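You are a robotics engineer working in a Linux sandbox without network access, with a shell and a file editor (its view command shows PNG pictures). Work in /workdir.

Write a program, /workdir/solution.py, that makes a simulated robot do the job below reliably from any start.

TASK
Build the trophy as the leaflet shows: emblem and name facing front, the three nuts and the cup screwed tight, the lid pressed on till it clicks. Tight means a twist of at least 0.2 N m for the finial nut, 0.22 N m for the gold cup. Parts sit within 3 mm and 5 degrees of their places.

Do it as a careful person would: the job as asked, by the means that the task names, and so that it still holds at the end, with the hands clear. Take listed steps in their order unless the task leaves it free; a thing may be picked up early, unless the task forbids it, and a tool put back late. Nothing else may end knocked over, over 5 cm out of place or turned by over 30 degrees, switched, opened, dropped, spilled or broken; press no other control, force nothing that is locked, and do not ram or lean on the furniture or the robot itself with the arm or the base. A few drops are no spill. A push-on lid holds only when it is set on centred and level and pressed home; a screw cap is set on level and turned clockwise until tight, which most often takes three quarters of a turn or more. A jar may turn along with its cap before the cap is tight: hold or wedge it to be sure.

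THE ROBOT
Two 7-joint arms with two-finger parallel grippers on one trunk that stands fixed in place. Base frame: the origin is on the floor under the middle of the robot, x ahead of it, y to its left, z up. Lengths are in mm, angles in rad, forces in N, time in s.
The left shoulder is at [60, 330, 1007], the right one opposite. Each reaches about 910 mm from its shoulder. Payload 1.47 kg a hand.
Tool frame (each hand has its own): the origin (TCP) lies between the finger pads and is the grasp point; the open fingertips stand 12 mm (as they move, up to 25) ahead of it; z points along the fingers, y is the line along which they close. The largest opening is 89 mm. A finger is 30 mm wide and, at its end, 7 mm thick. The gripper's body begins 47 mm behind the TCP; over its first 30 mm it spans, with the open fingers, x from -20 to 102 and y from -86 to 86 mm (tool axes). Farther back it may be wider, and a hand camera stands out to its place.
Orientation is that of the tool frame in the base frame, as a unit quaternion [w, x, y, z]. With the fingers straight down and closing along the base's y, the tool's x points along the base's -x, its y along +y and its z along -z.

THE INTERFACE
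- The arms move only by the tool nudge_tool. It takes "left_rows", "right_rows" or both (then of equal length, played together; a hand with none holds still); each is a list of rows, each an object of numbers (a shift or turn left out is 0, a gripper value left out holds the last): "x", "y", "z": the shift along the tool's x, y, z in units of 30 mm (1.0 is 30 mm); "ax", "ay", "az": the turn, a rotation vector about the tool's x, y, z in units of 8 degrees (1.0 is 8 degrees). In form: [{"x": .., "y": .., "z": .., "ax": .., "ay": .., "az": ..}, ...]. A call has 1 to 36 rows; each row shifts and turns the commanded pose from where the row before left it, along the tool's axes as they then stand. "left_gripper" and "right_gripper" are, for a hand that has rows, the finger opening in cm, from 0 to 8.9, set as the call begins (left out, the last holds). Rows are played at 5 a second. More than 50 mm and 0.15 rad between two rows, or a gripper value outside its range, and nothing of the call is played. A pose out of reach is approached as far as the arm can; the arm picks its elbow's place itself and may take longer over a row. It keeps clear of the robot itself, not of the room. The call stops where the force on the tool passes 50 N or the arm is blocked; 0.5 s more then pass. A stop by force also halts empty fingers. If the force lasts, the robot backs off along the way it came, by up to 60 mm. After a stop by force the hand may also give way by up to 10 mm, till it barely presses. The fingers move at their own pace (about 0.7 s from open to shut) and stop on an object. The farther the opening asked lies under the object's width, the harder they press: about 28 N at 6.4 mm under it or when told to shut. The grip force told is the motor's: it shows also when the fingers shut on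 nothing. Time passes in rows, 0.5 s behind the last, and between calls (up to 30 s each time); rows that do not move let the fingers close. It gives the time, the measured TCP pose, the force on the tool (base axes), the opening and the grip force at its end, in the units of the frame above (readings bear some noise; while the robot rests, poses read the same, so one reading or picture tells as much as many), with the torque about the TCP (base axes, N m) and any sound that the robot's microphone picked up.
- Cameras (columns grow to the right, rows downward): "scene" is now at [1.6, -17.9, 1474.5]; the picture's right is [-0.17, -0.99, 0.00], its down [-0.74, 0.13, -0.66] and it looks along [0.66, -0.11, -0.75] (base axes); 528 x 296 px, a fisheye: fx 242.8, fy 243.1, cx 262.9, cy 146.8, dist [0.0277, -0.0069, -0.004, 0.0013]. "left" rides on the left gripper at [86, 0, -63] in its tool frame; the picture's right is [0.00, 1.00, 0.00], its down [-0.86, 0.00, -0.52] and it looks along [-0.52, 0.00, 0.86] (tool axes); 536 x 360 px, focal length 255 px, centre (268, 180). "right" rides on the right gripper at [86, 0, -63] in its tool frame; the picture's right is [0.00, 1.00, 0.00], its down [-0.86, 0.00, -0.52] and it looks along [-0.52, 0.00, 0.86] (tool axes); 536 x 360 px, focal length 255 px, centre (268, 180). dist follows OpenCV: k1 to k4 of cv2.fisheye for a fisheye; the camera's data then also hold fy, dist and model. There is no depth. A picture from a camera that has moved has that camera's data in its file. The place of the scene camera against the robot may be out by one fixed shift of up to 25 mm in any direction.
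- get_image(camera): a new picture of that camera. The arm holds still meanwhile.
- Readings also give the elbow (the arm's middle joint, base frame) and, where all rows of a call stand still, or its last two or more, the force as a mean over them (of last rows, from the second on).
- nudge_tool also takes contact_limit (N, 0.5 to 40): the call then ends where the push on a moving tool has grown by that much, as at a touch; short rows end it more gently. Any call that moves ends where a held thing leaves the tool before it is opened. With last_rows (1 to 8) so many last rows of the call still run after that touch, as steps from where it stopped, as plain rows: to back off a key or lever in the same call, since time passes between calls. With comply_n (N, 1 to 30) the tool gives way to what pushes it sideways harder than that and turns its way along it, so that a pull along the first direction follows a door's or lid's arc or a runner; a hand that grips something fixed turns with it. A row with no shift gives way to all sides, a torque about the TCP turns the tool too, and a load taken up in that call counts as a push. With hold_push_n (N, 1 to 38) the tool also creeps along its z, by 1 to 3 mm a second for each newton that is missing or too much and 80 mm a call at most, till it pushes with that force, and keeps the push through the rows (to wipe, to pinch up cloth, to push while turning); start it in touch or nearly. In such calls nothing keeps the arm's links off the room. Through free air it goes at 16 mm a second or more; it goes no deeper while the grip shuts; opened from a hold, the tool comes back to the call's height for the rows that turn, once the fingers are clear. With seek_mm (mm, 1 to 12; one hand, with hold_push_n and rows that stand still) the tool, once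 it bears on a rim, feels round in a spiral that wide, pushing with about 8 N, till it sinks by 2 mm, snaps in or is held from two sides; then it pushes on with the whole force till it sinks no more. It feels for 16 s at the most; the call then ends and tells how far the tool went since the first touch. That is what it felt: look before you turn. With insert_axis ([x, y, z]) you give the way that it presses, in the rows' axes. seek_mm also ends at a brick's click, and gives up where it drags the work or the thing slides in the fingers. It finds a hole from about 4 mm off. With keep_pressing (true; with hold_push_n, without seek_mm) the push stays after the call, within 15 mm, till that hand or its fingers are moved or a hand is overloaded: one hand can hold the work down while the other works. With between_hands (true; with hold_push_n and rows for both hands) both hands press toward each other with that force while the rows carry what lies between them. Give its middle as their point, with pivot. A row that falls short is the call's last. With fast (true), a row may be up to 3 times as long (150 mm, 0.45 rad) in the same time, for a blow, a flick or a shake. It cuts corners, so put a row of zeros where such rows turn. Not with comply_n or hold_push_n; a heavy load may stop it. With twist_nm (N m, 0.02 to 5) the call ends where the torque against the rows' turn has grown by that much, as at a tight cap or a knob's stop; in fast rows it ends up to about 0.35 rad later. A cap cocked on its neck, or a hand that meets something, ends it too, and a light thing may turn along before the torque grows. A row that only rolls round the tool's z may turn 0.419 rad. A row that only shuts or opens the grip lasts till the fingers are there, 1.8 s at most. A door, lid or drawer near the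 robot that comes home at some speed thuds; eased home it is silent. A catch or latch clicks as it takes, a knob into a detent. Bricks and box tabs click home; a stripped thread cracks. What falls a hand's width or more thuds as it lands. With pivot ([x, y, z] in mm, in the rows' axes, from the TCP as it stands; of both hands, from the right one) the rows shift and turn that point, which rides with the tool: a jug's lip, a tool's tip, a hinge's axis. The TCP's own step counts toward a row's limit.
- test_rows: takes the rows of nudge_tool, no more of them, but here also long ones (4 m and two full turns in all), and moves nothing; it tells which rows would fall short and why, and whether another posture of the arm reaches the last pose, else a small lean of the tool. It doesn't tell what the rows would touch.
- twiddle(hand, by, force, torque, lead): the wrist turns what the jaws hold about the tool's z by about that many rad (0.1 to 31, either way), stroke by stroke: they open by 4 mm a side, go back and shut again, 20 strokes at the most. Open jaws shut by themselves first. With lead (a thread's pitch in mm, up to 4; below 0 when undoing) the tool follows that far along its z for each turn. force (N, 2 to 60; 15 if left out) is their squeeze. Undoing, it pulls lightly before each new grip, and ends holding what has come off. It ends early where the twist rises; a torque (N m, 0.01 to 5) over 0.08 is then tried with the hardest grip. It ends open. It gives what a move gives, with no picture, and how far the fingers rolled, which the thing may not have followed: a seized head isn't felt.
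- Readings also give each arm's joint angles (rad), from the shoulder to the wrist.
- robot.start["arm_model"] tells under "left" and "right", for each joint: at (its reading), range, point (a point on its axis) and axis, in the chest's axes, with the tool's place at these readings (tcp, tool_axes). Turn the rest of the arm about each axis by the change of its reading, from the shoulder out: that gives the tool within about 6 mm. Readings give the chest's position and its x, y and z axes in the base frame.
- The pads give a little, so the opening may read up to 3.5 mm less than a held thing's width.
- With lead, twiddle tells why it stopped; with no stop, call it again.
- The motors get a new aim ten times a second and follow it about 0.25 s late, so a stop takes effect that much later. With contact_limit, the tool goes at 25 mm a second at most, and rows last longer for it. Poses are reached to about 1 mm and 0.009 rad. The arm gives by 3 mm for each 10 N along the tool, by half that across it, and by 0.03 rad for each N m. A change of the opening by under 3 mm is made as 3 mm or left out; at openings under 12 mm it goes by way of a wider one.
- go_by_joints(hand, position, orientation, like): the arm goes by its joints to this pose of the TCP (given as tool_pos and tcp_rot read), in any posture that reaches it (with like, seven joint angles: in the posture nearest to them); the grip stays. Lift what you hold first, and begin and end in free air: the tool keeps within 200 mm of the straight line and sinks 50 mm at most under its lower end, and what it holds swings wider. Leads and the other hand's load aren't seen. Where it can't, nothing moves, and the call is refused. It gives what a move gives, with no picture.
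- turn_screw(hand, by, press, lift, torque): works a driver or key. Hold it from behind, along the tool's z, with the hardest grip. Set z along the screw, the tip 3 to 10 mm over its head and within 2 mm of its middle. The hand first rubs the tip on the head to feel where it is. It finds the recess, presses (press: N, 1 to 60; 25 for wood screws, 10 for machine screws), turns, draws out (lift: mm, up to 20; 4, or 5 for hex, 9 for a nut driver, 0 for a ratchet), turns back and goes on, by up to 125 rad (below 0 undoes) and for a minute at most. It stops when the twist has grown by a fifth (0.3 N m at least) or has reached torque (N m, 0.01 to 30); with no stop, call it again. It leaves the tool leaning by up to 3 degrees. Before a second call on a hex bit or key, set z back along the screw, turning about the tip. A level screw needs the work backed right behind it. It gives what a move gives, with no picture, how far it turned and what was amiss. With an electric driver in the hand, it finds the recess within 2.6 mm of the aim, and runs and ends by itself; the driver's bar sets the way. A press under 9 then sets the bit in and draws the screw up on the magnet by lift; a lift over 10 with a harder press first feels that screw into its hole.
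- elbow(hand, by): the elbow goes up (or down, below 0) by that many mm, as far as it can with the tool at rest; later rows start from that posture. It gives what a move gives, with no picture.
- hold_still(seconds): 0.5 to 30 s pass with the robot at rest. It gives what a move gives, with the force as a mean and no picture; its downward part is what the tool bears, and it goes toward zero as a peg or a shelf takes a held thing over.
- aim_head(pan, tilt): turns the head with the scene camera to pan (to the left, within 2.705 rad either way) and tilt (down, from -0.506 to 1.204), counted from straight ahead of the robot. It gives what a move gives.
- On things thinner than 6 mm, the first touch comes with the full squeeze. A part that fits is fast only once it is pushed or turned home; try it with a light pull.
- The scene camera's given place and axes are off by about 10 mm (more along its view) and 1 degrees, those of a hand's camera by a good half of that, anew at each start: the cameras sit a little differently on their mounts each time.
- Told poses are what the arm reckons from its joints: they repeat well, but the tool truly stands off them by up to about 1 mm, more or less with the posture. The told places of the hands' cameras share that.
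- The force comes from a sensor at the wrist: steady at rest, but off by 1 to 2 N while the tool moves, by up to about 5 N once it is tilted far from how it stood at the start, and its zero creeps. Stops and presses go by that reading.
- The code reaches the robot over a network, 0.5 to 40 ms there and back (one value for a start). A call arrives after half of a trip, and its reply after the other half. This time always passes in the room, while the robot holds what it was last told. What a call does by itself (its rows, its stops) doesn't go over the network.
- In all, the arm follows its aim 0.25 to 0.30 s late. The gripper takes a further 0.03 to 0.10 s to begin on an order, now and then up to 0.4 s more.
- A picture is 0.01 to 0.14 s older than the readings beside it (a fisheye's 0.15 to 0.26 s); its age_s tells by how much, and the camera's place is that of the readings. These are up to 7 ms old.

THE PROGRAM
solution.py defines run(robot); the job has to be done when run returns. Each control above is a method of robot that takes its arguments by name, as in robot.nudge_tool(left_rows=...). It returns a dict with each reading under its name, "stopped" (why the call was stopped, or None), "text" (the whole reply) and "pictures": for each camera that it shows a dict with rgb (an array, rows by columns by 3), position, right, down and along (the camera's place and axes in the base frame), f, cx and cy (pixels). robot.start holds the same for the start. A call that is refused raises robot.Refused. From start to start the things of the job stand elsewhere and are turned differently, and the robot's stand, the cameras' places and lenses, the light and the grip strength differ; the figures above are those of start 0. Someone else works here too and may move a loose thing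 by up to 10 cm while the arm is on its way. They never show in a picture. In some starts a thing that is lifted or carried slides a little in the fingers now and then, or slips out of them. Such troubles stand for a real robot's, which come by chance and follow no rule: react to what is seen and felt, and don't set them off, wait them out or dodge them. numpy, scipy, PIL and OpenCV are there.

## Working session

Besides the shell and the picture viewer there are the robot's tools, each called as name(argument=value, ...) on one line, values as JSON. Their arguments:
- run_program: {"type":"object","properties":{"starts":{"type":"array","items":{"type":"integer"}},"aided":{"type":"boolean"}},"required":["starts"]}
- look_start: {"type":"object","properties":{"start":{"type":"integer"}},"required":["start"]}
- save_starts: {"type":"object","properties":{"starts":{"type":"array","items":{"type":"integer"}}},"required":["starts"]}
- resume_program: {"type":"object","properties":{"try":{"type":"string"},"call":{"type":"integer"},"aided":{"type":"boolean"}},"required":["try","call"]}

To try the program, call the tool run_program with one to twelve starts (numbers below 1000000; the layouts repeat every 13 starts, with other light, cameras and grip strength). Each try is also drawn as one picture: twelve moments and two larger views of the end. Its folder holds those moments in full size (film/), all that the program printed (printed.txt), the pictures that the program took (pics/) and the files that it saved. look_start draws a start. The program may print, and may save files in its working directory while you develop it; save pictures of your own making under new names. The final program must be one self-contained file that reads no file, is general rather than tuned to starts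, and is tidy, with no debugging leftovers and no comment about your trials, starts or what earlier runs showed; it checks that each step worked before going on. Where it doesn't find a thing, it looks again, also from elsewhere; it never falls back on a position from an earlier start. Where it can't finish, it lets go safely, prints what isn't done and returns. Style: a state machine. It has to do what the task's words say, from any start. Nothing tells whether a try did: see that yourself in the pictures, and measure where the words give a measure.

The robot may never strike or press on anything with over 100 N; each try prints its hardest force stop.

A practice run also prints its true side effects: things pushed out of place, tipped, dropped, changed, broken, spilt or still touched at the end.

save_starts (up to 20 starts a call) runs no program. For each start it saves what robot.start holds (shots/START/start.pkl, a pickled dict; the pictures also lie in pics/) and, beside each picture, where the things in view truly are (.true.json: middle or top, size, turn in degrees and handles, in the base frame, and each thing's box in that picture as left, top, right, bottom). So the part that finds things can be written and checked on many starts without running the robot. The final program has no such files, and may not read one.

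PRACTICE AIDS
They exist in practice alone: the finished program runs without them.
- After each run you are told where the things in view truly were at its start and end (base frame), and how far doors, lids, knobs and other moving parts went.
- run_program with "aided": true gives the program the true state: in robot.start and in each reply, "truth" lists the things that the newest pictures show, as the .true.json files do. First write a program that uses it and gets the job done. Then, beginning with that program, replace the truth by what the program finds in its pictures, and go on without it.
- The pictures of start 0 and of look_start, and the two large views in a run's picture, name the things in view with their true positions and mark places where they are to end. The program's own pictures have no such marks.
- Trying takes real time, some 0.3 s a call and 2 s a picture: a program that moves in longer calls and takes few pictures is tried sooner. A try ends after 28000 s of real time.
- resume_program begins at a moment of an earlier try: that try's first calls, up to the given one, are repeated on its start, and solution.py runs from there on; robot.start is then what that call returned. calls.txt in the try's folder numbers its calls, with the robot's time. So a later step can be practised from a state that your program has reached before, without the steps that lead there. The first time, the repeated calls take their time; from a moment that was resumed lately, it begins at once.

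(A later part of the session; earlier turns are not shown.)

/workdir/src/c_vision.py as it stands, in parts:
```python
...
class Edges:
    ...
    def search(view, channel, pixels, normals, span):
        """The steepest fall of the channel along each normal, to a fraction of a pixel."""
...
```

```bash
cd /workdir && grep -c "" runs/023_start*/log.txt; grep -h "TROUBLE" runs/023_start*/log.txt | sort | uniq -c | sort -rn; grep -n -B8 -A3 "left the fingers" runs/023_start18/log.txt | cut -c1-220
```

```text
runs/023_start14/log.txt:811
runs/023_start17/log.txt:567
runs/023_start18/log.txt:672
runs/023_start20/log.txt:1070
runs/023_start23/log.txt:199
runs/023_start25/log.txt:1022
     28 !! TROUBLE the lower right ring has slid in the fingers
     27 !! TROUBLE the upper rear ring has slid in the fingers
     25 !! TROUBLE the right arm did not get where it was sent: out of reach
     22 !! TROUBLE there is no room to set down the deck
      4 !! TROUBLE the upper right ring has slid in the fingers
      3 !! TROUBLE the ring left the fingers
      1 !! TROUBLE the medallion has slid in the fingers
      1 !! TROUBLE the medallion does not go on
      1 !! TROUBLE the fingers missed the ring
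      1 !! TROUBLE the deck does not go on
290-200 picture left
291-    shows ring 0.95/84 at [655.7 120.1 745.8] yaw -20.1 lean 0.0 moved [ 0.3 -0.1  0. ] [([655.0, 121.0, 746.0], -97.0, 0)]
292-201 nu l rows=2 > [655.4, 120.6, 807.9] F [0.5, 0.0, 0.4] Mz -0.01 w 52.9 t 321.9 
293-202 nu l rows=9 conta=5 > [655.2, 120.2, 767.6] F [0.2, -0.1, 0.3] Mz 0.0 w 52.9 t 324.3 
294-203 nu l rows=1 gripp=2.7 > [655.1, 120.1, 767.7] F [0.1, 0.0, 0.2] Mz 0.0 w 35.6 t 326.0 
295-204 nu l rows=3 > [655.3, 120.6, 807.6] F [0.4, 0.2, -0.1] Mz -0.01 w 35.6 t 327.1 
296-== offer [3] 
297-205 nu l rows=15 > [628.7, -0.5, 927.7] F [-0.1, -0.7, 0.3] Mz 0.02 w 25.9 t 330.0 heard: thud stopped in row 11 (left hand): the held thing left the tool
298:!! TROUBLE the ring left the fingers
299-== recover [3] 
300-206 nu l rows=1 gripp=3.59 > [629.1, -0.4, 927.9] F [0.2, 0.0, 0.0] Mz 0.0 w 35.9 t 331.0 
301-== take_stock [3] 
--
343-241 nu l rows=14 > [605.0, -104.8, 919.2] F [0.2, -0.1, -0.1] Mz 0.0 w 35.9 t 394.4 
344-242 picture left
345-    check_hold ring 0.93/73 at [ 606.3 -105.6  896.5] yaw -30.6 lean 4.6 moved [ 0.3 -0.2 -0. ] [([606.0, -105.0, 897.0], -50.0, 0)]
346-!! TROUBLE the lower right ring has slid in the fingers
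347-== recover [3] 
348-243 nu l rows=1 > [605.1, -104.7, 920.1] F [0.2, 0.0, 0.1] Mz 0.0 w 35.9 t 395.2 
349-== set_down [3] 
350-244 nu l rows=14 > [655.7, 120.4, 902.9] F [0.1, -0.1, 0.2] Mz 0.0 w 26.5 t 398.3 heard: thud stopped in row 11 (left hand): the held thing left the tool
351:!! TROUBLE the ring left the fingers
352-== recover [3] 
353-245 nu l rows=1 gripp=3.65 > [655.6, 120.3, 902.8] F [0.2, -0.2, -0.1] Mz 0.0 w 36.5 t 399.3 
354-== take_stock [3] 
```

```bash
cd /workdir && grep -n -B12 -A3 "left the fingers" runs/023_start{14,17,20,23,25}/log.txt | cut -c1-200 | sed 's/runs.023_//'; for s in 14 17 18 20 25; do echo $s $(grep "gripp=2.7 " runs/023_start$s/log.txt | sed 's/.* w \([0-9.]*\) t.*/\1/'); done; grep -h "heard" runs/023_start*/log.txt | cut -c1-200
```

```text
start14/log.txt-543-375 nu l rows=9 conta=5 > [685.2, 111.0, 768.2] F [-0.4, 0.1, -0.3] Mz -0.02 w 52.9 t 601.0 
start14/log.txt-544-376 nu l rows=1 gripp=2.7 > [685.2, 111.0, 768.2] F [-0.2, 0.3, -0.2] Mz -0.03 w 36.0 t 602.2 
start14/log.txt-545-377 nu l rows=3 > [685.7, 110.0, 809.1] F [0.1, 0.1, -0.5] Mz -0.03 w 36.0 t 603.5 
start14/log.txt-546-== offer [8] 
start14/log.txt-547-378 nu l rows=13 > [689.6, -53.8, 918.7] F [0.1, 0.1, -0.1] Mz 0.0 w 36.0 t 606.7 
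start14/log.txt-548-379 picture left
start14/log.txt-549-    check_hold ring 0.96/85 at [687.7 -52.5 890.6] yaw -29.4 lean 8.0 moved [-3.7  2.1 -5.7] [([692.0, -55.0, 896.0], -84.0, 0)]
start14/log.txt-550-!! TROUBLE the upper rear ring has slid in the fingers
start14/log.txt-551-== recover [8] 
start14/log.txt-552-380 nu l rows=1 > [689.4, -54.1, 924.6] F [0.0, 0.2, -1.0] Mz -0.02 w 36.0 t 607.5 
start14/log.txt-553-== set_down [8] 
start14/log.txt-554-381 nu l rows=11 > [692.5, 107.4, 895.1] F [0.0, 0.0, 0.1] Mz -0.02 w 26.9 t 609.7 heard: thud stopped in row 8 (left hand): the held thing left the tool
start14/log.txt:555:!! TROUBLE the ring left the fingers
start14/log.txt-556-== recover [8] 
start14/log.txt-557-382 nu l rows=1 gripp=3.69 > [692.5, 107.3, 895.0] F [-0.1, -0.1, 0.1] Mz 0.0 w 36.7 t 610.6 
start14/log.txt-558-== take_stock [8] 
14 26.9 26.9 26.9 34.3 34.9 34.3 26.9 34.3 35.2 35.5 36.0 36.0 36.0 36.0 35.5 34.9 34.3 36.0
17 27.0 35.0 35.3 35.3 35.0 35.0 36.1 35.7 35.7
18 35.9 26.5 35.9 34.8 34.3 35.1 35.6 35.9 34.3 35.9 34.8 34.3 34.3 35.9
20 26.8 35.6 35.6 36.0 36.0 35.6 34.8 34.8 34.8 35.2 35.6 35.6 34.4 35.2 34.4 35.2 35.6 35.6 36.0 36.0 35.6 34.8 34.4 35.2 35.2 35.6 36.0 36.0 35.2
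25 26.4 26.8 26.4 35.5 35.5 35.9 35.1 35.1 35.9 35.1 34.8 35.9 35.5 34.4 35.5 35.9 34.4 35.5 34.8 35.5 34.4 34.8 34.4 35.5 35.1 34.4 35.1 35.1
381 nu l rows=11 > [692.5, 107.4, 895.1] F [0.0, 0.0, 0.1] Mz -0.02 w 26.9 t 609.7 heard: thud stopped in row 8 (left hand): the held thing left the tool
205 nu l rows=15 > [628.7, -0.5, 927.7] F [-0.1, -0.7, 0.3] Mz 0.02 w 25.9 t 330.0 heard: thud stopped in row 11 (left hand): the held thing left the tool
244 nu l rows=14 > [655.7, 120.4, 902.9] F [0.1, -0.1, 0.2] Mz 0.0 w 26.5 t 398.3 heard: thud stopped in row 11 (left hand): the held thing left the tool
```

```bash
cd /workdir && grep -h "not where\|in the way\|been moved" runs/023_start*/log.txt | head; grep -h "shows" runs/023_start*/log.txt | awk '{print}' | python3 -c "
import sys,re
for l in sys.stdin:
    m=re.search(r'moved \[([^\]]*)\]',l); v=[float(x) for x in m.group(1).split()]
    if max(map(abs,v))>2: print(l.strip()[:170])
"; cat runs/023_start18/printed.txt | head -30; ls runs/023_start18 | grep -v pkl
```

```text
shows medallion 1.00/89 at [634.6 132.7 768.4] yaw 30.1 lean 0.0 moved [-1.7  2.8  0. ] [([635.0, 133.0, 768.0], -60.0, 0)]
shows medallion 0.82/68 at [631.4 -54.5 797.3] yaw -0.7 lean 0.0 moved [-2.4  0.9  0. ] [([633.0, -55.0, 797.0], -90.0, 0)]
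shows nut 0.94/65 at [ 688.2 -359.8  753. ] yaw 0.1 lean 0.0 moved [2.3 0.  0. ] [([688.0, -360.0, 753.0], -95.0, 0)]
shows medallion 0.85/66 at [631.8 -53.6 797.3] yaw -0.4 lean 0.0 moved [-2.2  1.   0. ] [([633.0, -53.0, 797.0], -90.0, 0)]
shows nut 0.88/67 at [ 689.9 -319.6  753. ] yaw 0.1 lean 0.0 moved [3.7 0.1 0. ] [([690.0, -320.0, 753.0], -104.0, 0)]
shows medallion 0.85/65 at [633.7 -52.9 797.3] yaw -0.5 lean 0.0 moved [-2.3  0.4  0. ] [([634.0, -54.0, 797.0], -90.0, 0)]
Fitted: name plate
Fitted: medallion
Fitted: lower rear ring
Setback: the lower right ring has slid in the fingers
Setback: the lower right ring has slid in the fingers
Setback: the lower right ring has slid in the fingers
Setback: the ring left the fingers
Setback: the lower right ring has slid in the fingers
Setback: the ring left the fingers
Fitted: lower right ring
Fitted: lower left ring
Fitted: rear green column
Fitted: right blue column
Fitted: left blue column
Setback: the upper rear ring has slid in the fingers
Fitted: upper rear ring
Fitted: upper right ring
Fitted: upper left ring
Fitted: deck
The trophy is built.
calls.txt
film
film.png
log.txt
pics
printed.txt
solution.py
```

```bash
cd /workdir && cat > my/h1.py <<'E'
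import re,sys,glob,numpy as np
for f in sorted(glob.glob('runs/023_start*/log.txt')):
    out=[]
    for l in open(f):
        m=re.search(r'check_hold (.*?) (\d\.\d+)/\d+ at \[([^\]]*)\].*lean ([\d.]+) moved \[([^\]]*)\] \[\(\[([^\]]*)\], (\S+), (\d+)',l)
        if not m: continue
        at,mv,tr=(np.array([float(x) for x in m.group(i).replace(',',' ').split()]) for i in (3,5,6))
        d=tr-(at-mv)
        if abs(d).max()>2.2 or int(m.group(8))>1: out.append('%s%s t%s'%(m.group(1)[:4],d.round().astype(int).tolist(),m.group(8)))
    print(f[9:17],len(out),'; '.join(out).replace(', ',','))
E
python3 my/h1.py
```

```text
start14/ 13 meda[1,0,-4] t1; meda[-2,3,-3] t2; ring[5,-2,5] t8; ring[6,-2,8] t1; ring[6,-2,7] t3; ring[5,-2,5] t8; ring[0,0,0] t180; ring[3,-1,6] t175; ring[-1,1,0] t180; ring[4,-2,8] t174; ring[-1,0,0] t180; ring[4,-2,8] t173; ring[-1,0,0] t180
start17/ 4 ring[1,0,0] t2; ring[3,-1,4] t14; ring[-1,0,0] t4; deck[-1,0,-2] t0
start18/ 5 ring[-1,0,0] t5; ring[0,1,0] t5; ring[-2,0,-1] t5; ring[0,1,0] t180; ring[6,-2,6] t9
start20/ 24 ring[-1,0,0] t4; ring[-1,0,0] t5; ring[0,0,0] t5; ring[-1,0,0] t4; ring[-1,0,0] t5; ring[-1,0,0] t5; ring[-1,0,-1] t5; ring[-1,0,0] t5; ring[-1,0,-1] t4; ring[5,-2,6] t6; ring[4,-2,6] t5; ring[5,-2,6] t7; ring[4,-2,5] t7; ring[4,-2,6] t7; ring[4,-2,6] t7; ring[5,-2,5] t8; ring[5,-1,5] t7; ring[5,-2,6] t7; ring[5,-2,7] t4; ring[4,-2,6] t8; ring[4,-2,6] t6; ring[5,-2,6] t6; ring[4,-2,6] t6; ring[4,-2,6] t7
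start23/ 0 
start25/ 21 meda[-1,-2,0] t2; meda[-1,0,1] t2; ring[-2,0,0] t5; ring[0,0,1] t4; ring[-1,0,0] t5; ring[-1,-1,0] t5; ring[-1,0,0] t5; ring[-1,0,0] t5; ring[-1,-1,0] t5; ring[-1,0,0] t5; ring[-1,-1,0] t5; ring[-1,0,0] t5; ring[0,-1,0] t5; ring[-1,0,0] t5; ring[-1,-1,0] t5; ring[-1,-1,0] t4; ring[-1,0,0] t5; ring[5,-3,6] t9; ring[0,-1,1] t4; ring[-1,0,0] t4; ring[-1,0,1] t4
```

View /workdir/runs/023_start18/film.png

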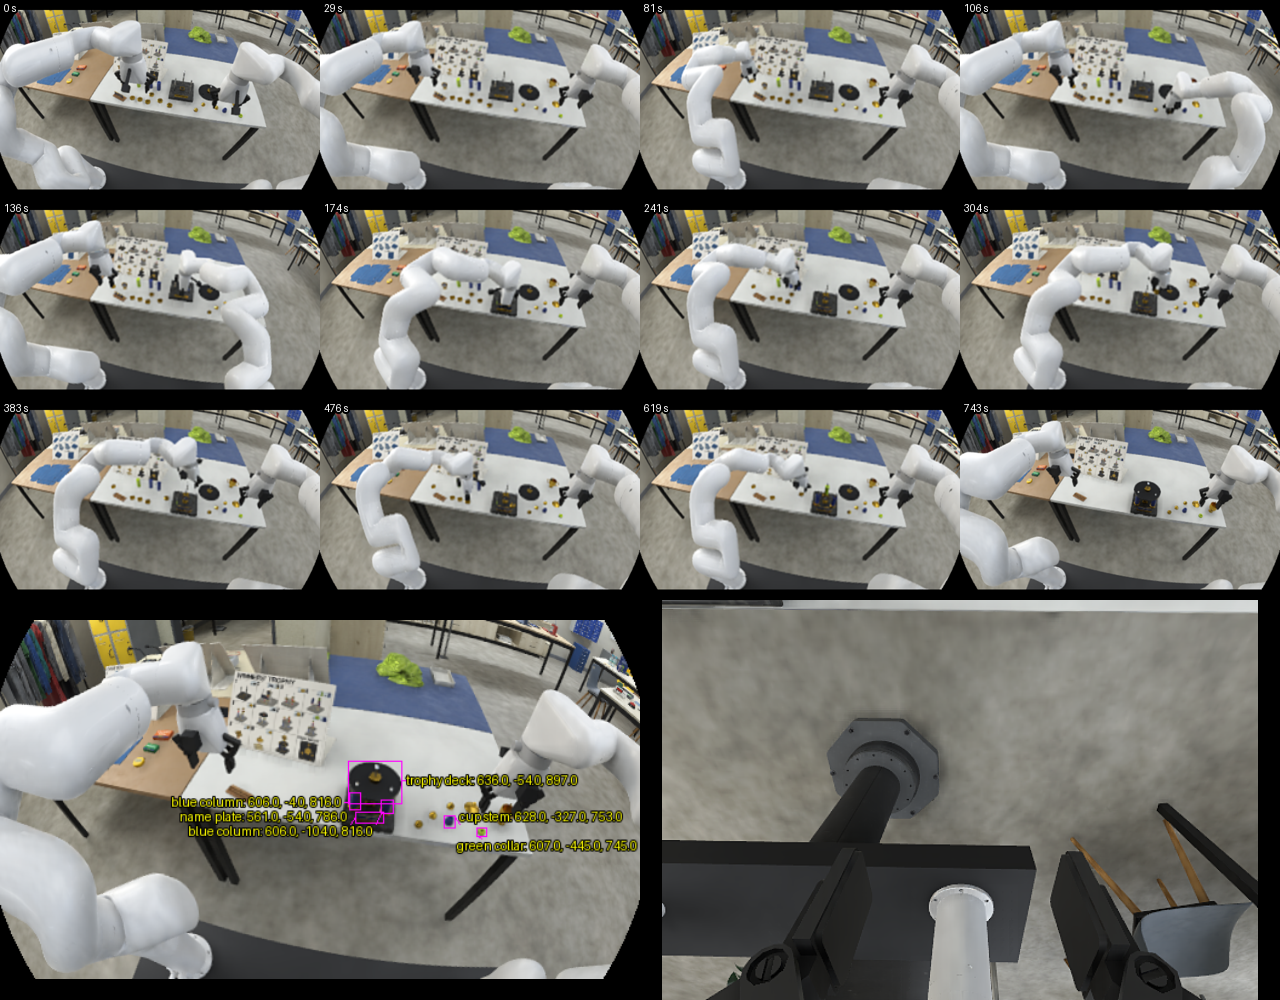

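```bash
cd /workdir && grep -n "medallion" runs/023_start14/log.txt | cut -c1-190; sed -n '/fetch \[1\]/,/Fitted\|choose \[2\]/p' runs/023_start14/log.txt | cut -c1-170 | head -70
```

```text
30:   stock 740 [('name plate in its holder', 632, 417), ('medallion', 746, 371), ('ring', 589, 183), ('ring', 659, 323), ('ring', 595, 76), ('ring', 685, 213), ('ring', 696, 103), ('ring', 
145:== fetch [1] left medallion [746. 371.] az -83 tilt 0 -> medallion 
148:    shows medallion 0.97/92 at [746.3 369.8 768.4] yaw 6.8 lean 0.0 moved [ 0.7 -0.7  0. ] [([746.0, 370.0, 768.0], -83.0, 0)]
156:    check_hold medallion 0.65/68 at [633.4 -57.2 812.8] yaw 0.4 lean 1.4 moved [ 0.  -2.7 -1.6] [([634.0, -54.0, 810.0], -90.0, 1)]
157:!! TROUBLE the medallion has slid in the fingers
163:    check_hold medallion 0.95/65 at [635.7 132.5 821.7] yaw 29.6 lean 0.2 moved [-1.1  1.9 -1.6] [([635.0, 134.0, 820.0], -60.0, 2)]
169:    shows medallion 1.00/89 at [634.6 132.7 768.4] yaw 30.1 lean 0.0 moved [-1.7  2.8  0. ] [([635.0, 133.0, 768.0], -60.0, 0)]
174:== fetch [1] left medallion [635. 133.] az -60 tilt 0 -> medallion 
177:    shows medallion 1.00/92 at [634.8 132.6 768.4] yaw 30.1 lean 0.0 moved [ 0.2 -0.1  0. ] [([635.0, 133.0, 768.0], -60.0, 0)]
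185:    check_hold medallion 0.65/62 at [633.6 -57.8 818.3] yaw 0.6 lean 2.5 moved [ 0.  -1.7  2.7] [([634.0, -55.0, 816.0], -89.0, 1)]
198:    shows medallion 0.82/68 at [631.4 -54.5 797.3] yaw -0.7 lean 0.0 moved [-2.4  0.9  0. ] [([633.0, -55.0, 797.0], -90.0, 0)]
== fetch [1] left medallion [746. 371.] az -83 tilt 0 -> medallion 
108 nu l rows=15 gripp=2.7 > [745.9, 370.4, 868.5] F [-0.1, 0.0, 0.3] Mz 0.0 w 26.9 t 195.2 
109 picture left
    shows medallion 0.97/92 at [746.3 369.8 768.4] yaw 6.8 lean 0.0 moved [ 0.7 -0.7  0. ] [([746.0, 370.0, 768.0], -83.0, 0)]
110 nu l rows=2 > [746.4, 370.3, 853.0] F [0.1, 0.2, 0.3] Mz 0.0 w 26.9 t 196.2 
111 nu l rows=9 conta=5 > [746.2, 370.0, 812.0] F [-0.1, -0.1, 0.3] Mz 0.01 w 26.9 t 198.6 
112 nu l rows=1 gripp=0.1 > [746.2, 370.0, 812.0] F [-0.2, -0.2, 0.1] Mz 0.0 w 8.0 t 199.5 
113 nu l rows=3 > [746.2, 369.2, 851.8] F [-0.2, -0.2, 0.0] Mz 0.0 w 8.0 t 200.7 
== offer [1] 
114 nu l rows=20 > [633.4, -53.7, 858.1] F [-0.3, 0.1, 0.2] Mz -0.01 w 8.0 t 205.3 
115 picture left
    check_hold medallion 0.65/68 at [633.4 -57.2 812.8] yaw 0.4 lean 1.4 moved [ 0.  -2.7 -1.6] [([634.0, -54.0, 810.0], -90.0, 1)]
!! TROUBLE the medallion has slid in the fingers
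== recover [1] 
116 nu l rows=1 > [632.9, -53.9, 860.0] F [-0.1, 0.0, 0.0] Mz -0.01 w 8.0 t 206.1 
== set_down [1] 
117 nu l rows=13 > [634.3, 134.5, 868.5] F [-0.2, 0.2, 0.4] Mz 0.0 w 8.0 t 209.3 
118 picture left
    check_hold medallion 0.95/65 at [635.7 132.5 821.7] yaw 29.6 lean 0.2 moved [-1.1  1.9 -1.6] [([635.0, 134.0, 820.0], -60.0, 2)]
119 nu l rows=1 > [634.2, 134.0, 858.9] F [0.7, 0.0, -0.4] Mz -0.01 w 8.0 t 210.1 
120 nu l rows=14 conta=4 > [633.8, 133.7, 816.9] F [-0.1, 0.1, 0.2] Mz 0.0 w 8.0 t 213.2 TOUCH13
121 nu l rows=1 gripp=2.7 > [633.8, 133.7, 816.8] F [0.0, 0.1, 0.1] Mz 0.01 w 26.9 t 214.2 
122 nu l rows=4 > [633.5, 134.2, 872.5] F [-0.6, 0.3, -0.1] Mz 0.0 w 27.2 t 215.5 
123 picture left
    shows medallion 1.00/89 at [634.6 132.7 768.4] yaw 30.1 lean 0.0 moved [-1.7  2.8  0. ] [([635.0, 133.0, 768.0], -60.0, 0)]
== choose [1] real 342
124 nu l rows=7 gripp=8.9 > [634.0, -53.3, 941.3] F [-0.2, 0.1, -0.3] Mz -0.01 w 88.7 t 218.4 
125 picture left
    locate base 0.92/254 at [633.4 -55.2 810.5] yaw 0.4 lean 0.0 moved [-0.5 -0.7  0. ] 
== fetch [1] left medallion [635. 133.] az -60 tilt 0 -> medallion 
126 nu l rows=8 gripp=2.7 > [634.1, 131.9, 868.7] F [-0.4, -0.1, -0.1] Mz 0.01 w 26.9 t 221.4 
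127 picture left
    shows medallion 1.00/92 at [634.8 132.6 768.4] yaw 30.1 lean 0.0 moved [ 0.2 -0.1  0. ] [([635.0, 133.0, 768.0], -60.0, 0)]
128 nu l rows=2 > [635.4, 132.2, 853.0] F [-0.3, -0.1, 0.1] Mz 0.0 w 26.9 t 222.4 
129 nu l rows=9 conta=5 > [634.7, 132.1, 812.4] F [-0.3, -0.3, 0.2] Mz -0.01 w 26.9 t 224.7 
130 nu l rows=1 gripp=0.1 > [634.7, 132.1, 812.4] F [-0.3, -0.2, 0.2] Mz -0.01 w 8.0 t 226.1 
131 nu l rows=3 > [635.1, 132.5, 852.6] F [-0.1, -0.3, -0.5] Mz -0.01 w 8.0 t 227.2 
== offer [1] 
132 nu l rows=13 > [633.6, -55.4, 859.7] F [-0.6, -0.3, -0.3] Mz 0.02 w 8.0 t 230.4 
133 picture left
    check_hold medallion 0.65/62 at [633.6 -57.8 818.3] yaw 0.6 lean 2.5 moved [ 0.  -1.7  2.7] [([634.0, -55.0, 816.0], -89.0, 1)]
134 nu l rows=1 > [633.2, -55.8, 850.8] F [-0.5, 0.3, -0.1] Mz 0.0 w 8.0 t 231.2 
== slide_on [1] 
135 nu l rows=6 conta=5 > [633.0, -55.7, 844.1] F [-0.4, -0.2, -0.1] Mz 0.0 w 8.0 t 233.0 
136 nu l rows=1 > [633.0, -55.8, 843.9] F [-0.4, -0.4, -0.3] Mz 0.0 w 8.0 t 233.7 
137 nu l rows=1 conta=6 > [632.9, -55.7, 842.7] F [-0.4, -0.3, -0.1] Mz 0.01 w 8.0 t 234.5 
138 nu l rows=1 gripp=1.5 > [633.3, -55.7, 843.3] F [0.0, 0.6, 2.4] Mz 0.02 w 15.1 t 236.0 
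139 nu l rows=2 > [632.7, -55.5, 857.7] F [-0.5, -0.1, -0.5] Mz -0.01 w 14.8 t 236.9 
== inspect [1] 
140 nu l rows=3 > [633.5, -55.4, 910.4] F [-0.4, -0.4, 0.3] Mz 0.0 w 14.8 t 238.1 
141 nu l rows=8 gripp=8.9 > [633.7, -55.1, 941.9] F [-0.3, 0.4, 0.3] Mz -0.01 w 88.7 t 240.2 
142 picture left
    locate base 0.98/218 at [633.8 -55.4 810.5] yaw 0.3 lean 0.0 moved [ 0.4 -0.1  0. ] [([633.0, -55.0, 797.0], -90.0, 0)]
    shows medallion 0.82/68 at [631.4 -54.5 797.3] yaw -0.7 lean 0.0 moved [-2.4  0.9  0. ] [([633.0, -55.0, 797.0], -90.0, 0)]
== choose [2] real 379
```

```bash
cd /workdir && grep -n -B8 -A2 "missed the ring" runs/023_start14/log.txt | cut -c1-170; grep "stock 7" runs/023_start14/log.txt | sed "s/('//g; s/',//g; s/)//g" | cut -c1-420; echo; grep "stock 7" runs/023_start18/log.txt | sed "s/('//g; s/',//g; s/)//g" | cut -c1-420
```

```text
373-== choose [8] real 721
374-== fetch [8] left ring [685. 213.] az -15 tilt 16 -> upper rear ring 
375-261 nu l rows=12 gripp=5.3 > [683.2, 213.6, 824.2] F [-0.1, 0.0, -0.2] Mz -0.01 w 52.9 t 433.9 
376-262 picture left
377-    shows ring 1.00/88 at [685.7 211.2 745.8] yaw 0.0 lean 0.0 moved [ 0.3 -1.8  0. ] [([686.0, 212.0, 746.0], -99.0, 0)]
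378-263 nu l rows=2 > [683.1, 212.6, 809.7] F [0.0, 0.3, -0.2] Mz -0.01 w 52.9 t 434.9 
379-264 nu l rows=9 conta=5 > [684.0, 212.6, 770.0] F [0.2, 0.4, -0.2] Mz -0.01 w 52.9 t 437.2 
380-265 nu l rows=1 gripp=2.7 > [684.1, 212.6, 769.1] F [-0.2, 0.3, -0.3] Mz -0.01 w 26.9 t 438.4 
381:!! TROUBLE the fingers missed the ring
382-== recover [8] 
383-266 nu l rows=1 gripp=3.69 > [684.1, 212.6, 769.1] F [-0.3, 0.3, -0.4] Mz 0.0 w 36.7 t 439.5 
   stock 740 [name plate in its holder 632, 417, medallion 746, 371, ring 589, 183, ring 659, 323, ring 595, 76, ring 685, 213, ring 696, 103, ring 746, 229, green column 773, 288, blue column 754, 153, blue column 620, 10, deck 744, -233, nut 585, -291, nut 605, -222, nut 612, -155, stem 607, -341, collar 588, -442, cup 781, -423, lid 682, -381] missing []
   stock 740 [ring 659, 323, ring 669, 273, ring 746, 229, deck 744, -234, nut 657, -468, nut 585, -291, nut 606, -222, stem 608, -341, collar 588, -442, cup 781, -424, lid 682, -381, plate holder 630, 416] missing []
   stock 740 [ring 709, 98, ring 746, 229, ring 659, 323, deck 743, -233, nut 605, -222, nut 656, -469, nut 584, -291, stem 607, -341, collar 587, -442, cup 781, -424, lid 682, -381, plate holder 630, 417] missing []

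   stock 740 [name plate in its holder 610, 386, medallion 698, 376, ring 628, 106, ring 672, 173, ring 604, 183, ring 616, 293, ring 613, 239, ring 602, 39, green column 739, 284, blue column 745, 195, blue column 733, 135, deck 781, -226, nut 652, -180, nut 597, -131, nut 642, -271, stem 628, -327, collar 607, -446, cup 890, -414, lid 704, -424] missing []
   stock 740 [ring 616, 294, ring 659, 68, ring 604, 183, ring 613, 239, ring 696, 470, green column 739, 284, blue column 745, 195, blue column 733, 135, deck 781, -226, nut 696, -340, nut 642, -271, nut 596, -220, stem 628, -327, collar 606, -446, cup 890, -413, lid 703, -424, plate holder 610, 386] missing []
   stock 740 [ring 642, 117, ring 616, 294, ring 604, 183, ring 613, 239, ring 696, 470, green column 739, 284, blue column 745, 195, blue column 733, 135, deck 782, -226, nut 696, -340, nut 596, -220, nut 642, -271, stem 628, -327, collar 606, -446, cup 890, -414, lid 704, -424, plate holder 610, 387] missing []
```

```bash
cd /workdir && cat my/lib.py my/t8.py; sed -n '/fetch \[11\]/,$p' runs/023_start18/log.txt | cut -c1-180 | head -60
```

```text
import sys,glob,pickle,json,time
for f in ('a_geom','b_parts','c_vision','d_arm','e_plan','f_job'): exec(compile(open(f'/workdir/src/{f}.py').read(),f,'exec'))
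cv2.setNumThreads(1)
NAMES={'gold ring':RING,'blue column':BLUE_COLUMN,'green column':GREEN_COLUMN,'emblem medallion':MEDALLION,'name plate':FULL_HOLDER,'trophy deck':DECK,'cup stem':STEM,'finial nut':NUT,'gold cup':CUP}
def truth(s):
    tr={}
    for f in glob.glob(f'/workdir/shots/{s%13}/pics/*.true.json'):
        for o in json.load(open(f))['things']: tr[(o['name'],tuple(o['centre']))]=o
    return list(tr.values())
def q2R(q): return Rotation.from_quat([q[1],q[2],q[3],q[0]]).as_matrix()
def load(f,mount,h):
    p,t,r=pickle.load(open(f,'rb')); v=View(p,mount,Pose(r[h+'_tool_pos'],q2R(r[h+'_tcp_rot'])),r[h+'_width']); v.rgb=p['rgb']; return v
class Fake:
    start=pickle.load(open('/workdir/shots/0/start.pkl','rb'))
from lib import *
import os
def stock(s):
    f=f'/workdir/my/stock{s}.pkl'
    if not os.path.exists(f):
        VV=[]
        for h in ('left','right'):
            m=Mount(); V=[load(f'/workdir/runs/010_start{s}/{h[0]}{i:02d}.pkl',m,h) for i in range(6)]; calibrate(V,740); VV+=V
        pickle.dump([(t.shape.name,t.pose.p,t.pose.R) for t in survey(VV,KIT,740)],open(f,'wb'))
    return [Thing({k.name:k for k in KIT}[k],Pose(p,R)) for k,p,R in pickle.load(open(f,'rb'))]
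def one(s):
    out=[]; b=Bench(); F=stock(s); b.take_stock(F); arms=Arm(Fake,'left'),Arm(Fake,'right'); t0=time.time()
    out.append('%d found %d missing %s'%(s,len(F),[k.name for k in b.missing()]))
    for a in arms: a.aim=a.pose=a.rest
    def go(a,g,o):
        r,f=b.route(a,g,o); top=max(p.p[2] for p in r+f); a.aim=a.pose=g; a.opening=o; return top
    def do(p):
        a=p.arm; go(a,p.tool.shifted(PICK_HOVER*Z),p.grip.opening); gap=clearance(p.tool,p.grip.opening,b.obstacles(p.thing)); own=clearance(p.tool,p.grip.opening,p.thing.skin)
        b.loose.remove(p.thing); a.load=Thing(p.thing.part.shape,p.hold); a.aim=p.tool.shifted(40*Z); a.opening=p.grip.width
        if p.thing.shape is FULL_HOLDER: b.loose.append(Thing(HOLDER,p.thing.pose))
        g=p.place@p.hold.inverse; h=p.step.entry+SEAT_HOVER if p.step else PICK_HOVER
        top=go(a,g.shifted(h*Z),p.grip.width); a.load=None; a.opening=p.grip.width+p.grip.play
        g2=clearance(g.shifted(p.step.drop*Z) if p.step else g,a.opening,b.obstacles())
        if p.step: b.fitted.append(p.step)
        else: b.loose.append(Thing(p.thing.shape,p.place))
        if VERB or not p.step: out.append('  %-18s %s %s az %4.0f tilt %3d gap %2.0f own %2.0f -> %s az %4.0f gap %2.0f slack %2.0f top %.0f'%(p.step.name if p.step else '*'+p.thing.shape.name,a.name[0],p.thing.pose.p[:2].round(),p.azimuth,p.tilt,gap,own,p.place.p[:2].round(),azimuth_of(g),g2,a.slack(g.shifted(h*Z)),top))
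    try:
        while True:
            p=plan_shift(b,arms,b.in_the_way())
            if not p: break
            do(p)
        if b.in_the_way(): out.append('  STILL IN WAY')
        b.base.pose=upright(WORK+740*Z)
        for step in STEPS:
            for k in range(4):
                sp=b.spares(step.shape); p=plan_step(b,arms,step) or plan_shift(b,arms,sp)
                if not p: raise Trouble('no plan '+step.name)
                do(p)
                if p.step: break
            else: raise Trouble('loop '+step.name)
    except Trouble as e: out.append('  TROUBLE %s'%e)
    out[0]+=' time %.1f'%(time.time()-t0)
    return '\n'.join(out)
if __name__=='__main__':
    from multiprocessing import Pool
    L=[int(a) for a in sys.argv[1:]] or [0,1,2,3,4,5,6,8,9,11]; VERB=len(L)==1
    for r in Pool(2).imap(one,L): print(r,flush=True)
== fetch [11] right deck [ 782. -226.] az 15 tilt 8 -> deck 
429 nu r rows=10 gripp=5.15 > [780.3, -226.1, 832.3] F [-0.1, 0.5, -0.1] Mz -0.03 w 51.6 t 700.4 
430 picture right
    shows deck 0.97/209 at [ 782.2 -225.9  774. ] yaw 6.5 lean 0.0 moved [0.6 0.2 0. ] [([782.0, -225.0, 774.0], -83.0, 0)]
431 nu r rows=1 > [780.7, -226.1, 817.0] F [-0.1, 0.2, -0.5] Mz -0.02 w 51.6 t 701.4 
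432 nu r rows=8 conta=5 > [780.5, -225.7, 777.4] F [-0.2, 0.3, -0.3] Mz -0.02 w 51.6 t 703.5 
433 nu r rows=1 gripp=2.55 > [780.5, -226.1, 777.5] F [0.2, 0.2, -0.3] Mz -0.06 w 33.2 t 705.2 
434 nu r rows=3 > [780.3, -225.6, 816.9] F [-0.1, 0.5, -2.9] Mz -0.03 w 33.2 t 706.4 
== offer [11] 
435 nu r rows=15 > [633.6, -53.5, 929.0] F [-0.4, 0.2, -2.8] Mz -0.02 w 33.2 t 710.3 
436 picture right
    check_hold deck 0.77/183 at [635.2 -53.1 925.4] yaw -0.4 lean 0.1 moved [ 0.   0.  -0.1] [([635.0, -53.0, 926.0], -90.0, 0)]
437 nu r rows=1 > [634.3, -54.8, 921.3] F [-0.2, 0.3, -3.0] Mz -0.02 w 33.2 t 711.1 
== slide_on [11] 
438 nu r rows=6 conta=5 > [634.6, -54.4, 913.6] F [-0.1, 0.4, -2.8] Mz -0.02 w 33.2 t 712.9 
439 nu r rows=1 > [634.6, -54.3, 913.9] F [-0.5, 0.4, -2.8] Mz -0.02 w 33.2 t 713.6 
440 nu r rows=6 conta=6 > [634.3, -54.5, 900.6] F [-1.0, -0.2, 0.3] Mz 0.0 w 33.2 t 715.4 
441 nu r rows=1 gripp=4.35 > [634.3, -54.3, 898.6] F [-0.2, 0.1, -0.1] Mz -0.02 w 43.5 t 716.3 
442 nu r rows=2 > [633.9, -54.3, 926.5] F [-0.5, 0.2, -0.4] Mz -0.02 w 43.5 t 717.3 
== inspect [11] 
443 nu r rows=3 gripp=8.9 > [634.6, -54.2, 990.7] F [-0.4, 0.2, -0.5] Mz -0.04 w 88.8 t 718.4 
444 picture right
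    locate deck 0.85/221 at [635.7 -54.2 897. ] yaw -0.3 lean 0.0 moved [ 0.3 -0.   0. ] [([636.0, -54.0, 897.0], -90.0, 0)]
    shows deck 0.84/222 at [635.7 -54.2 897. ] yaw -1.9 lean 0.0 moved [-0.  0.  0.] [([636.0, -54.0, 897.0], -90.0, 0)]
== choose [12] real 1253
== fetch [12] right cup [ 890. -414.] az 27 tilt 44 -> [ 666. -540.] 
445 nu r rows=16 gripp=7.88 > [882.5, -417.5, 871.4] F [-0.3, 0.1, -0.3] Mz -0.05 w 78.8 t 722.6 
446 picture right
    shows cup 0.99/197 at [ 890.3 -413.6  773. ] yaw -18.0 lean 0.0 moved [0.2 0.1 0. ] 
447 nu r rows=2 > [882.6, -417.8, 856.7] F [-0.4, 0.3, 0.1] Mz -0.07 w 78.8 t 723.6 
448 nu r rows=9 conta=5 > [883.1, -417.3, 816.4] F [-0.2, 0.0, -0.1] Mz -0.02 w 78.8 t 725.9 
449 nu r rows=1 gripp=5.28 > [883.1, -417.1, 816.3] F [-0.4, 0.0, -0.2] Mz -0.05 w 58.9 t 727.6 
450 nu r rows=3 > [882.8, -417.1, 856.2] F [0.0, 0.2, -1.3] Mz -0.03 w 58.9 t 728.9 
== set_down [12] 
451 nu r rows=19 > [664.8, -532.1, 871.2] F [-0.3, 0.2, -1.1] Mz 0.01 w 58.9 t 733.3 
452 picture right
    check_hold cup 0.88/165 at [ 666.4 -539.5  826.2] yaw -120.0 lean 1.3 moved [-0.3  0.9 -1.7] 
453 nu r rows=1 > [664.9, -532.2, 861.3] F [0.2, 0.0, -1.8] Mz -0.01 w 58.9 t 734.1 
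454 nu r rows=14 conta=4 > [665.0, -531.8, 821.1] F [-0.5, 0.4, 0.4] Mz 0.03 w 58.9 t 737.1 TOUCH13
455 nu r rows=1 gripp=7.88 > [664.9, -531.8, 821.1] F [-0.3, 0.4, -0.1] Mz 0.01 w 78.3 t 738.1 
456 nu r rows=4 > [664.2, -531.5, 876.6] F [-0.3, 0.4, -0.1] Mz 0.0 w 78.3 t 739.4 
457 picture right
    shows cup 0.98/192 at [ 666.7 -539.9  773. ] yaw -120.0 lean 0.0 moved [-0.2 -0.1  0. ] 
== choose [12] real 1292
== park [12] 
458 nu r rows=12 > [439.7, -330.5, 1039.3] F [-0.3, 0.5, -0.8] Mz -0.02 w 78.3 t 742.6 
END real 1296 cpu 49
```

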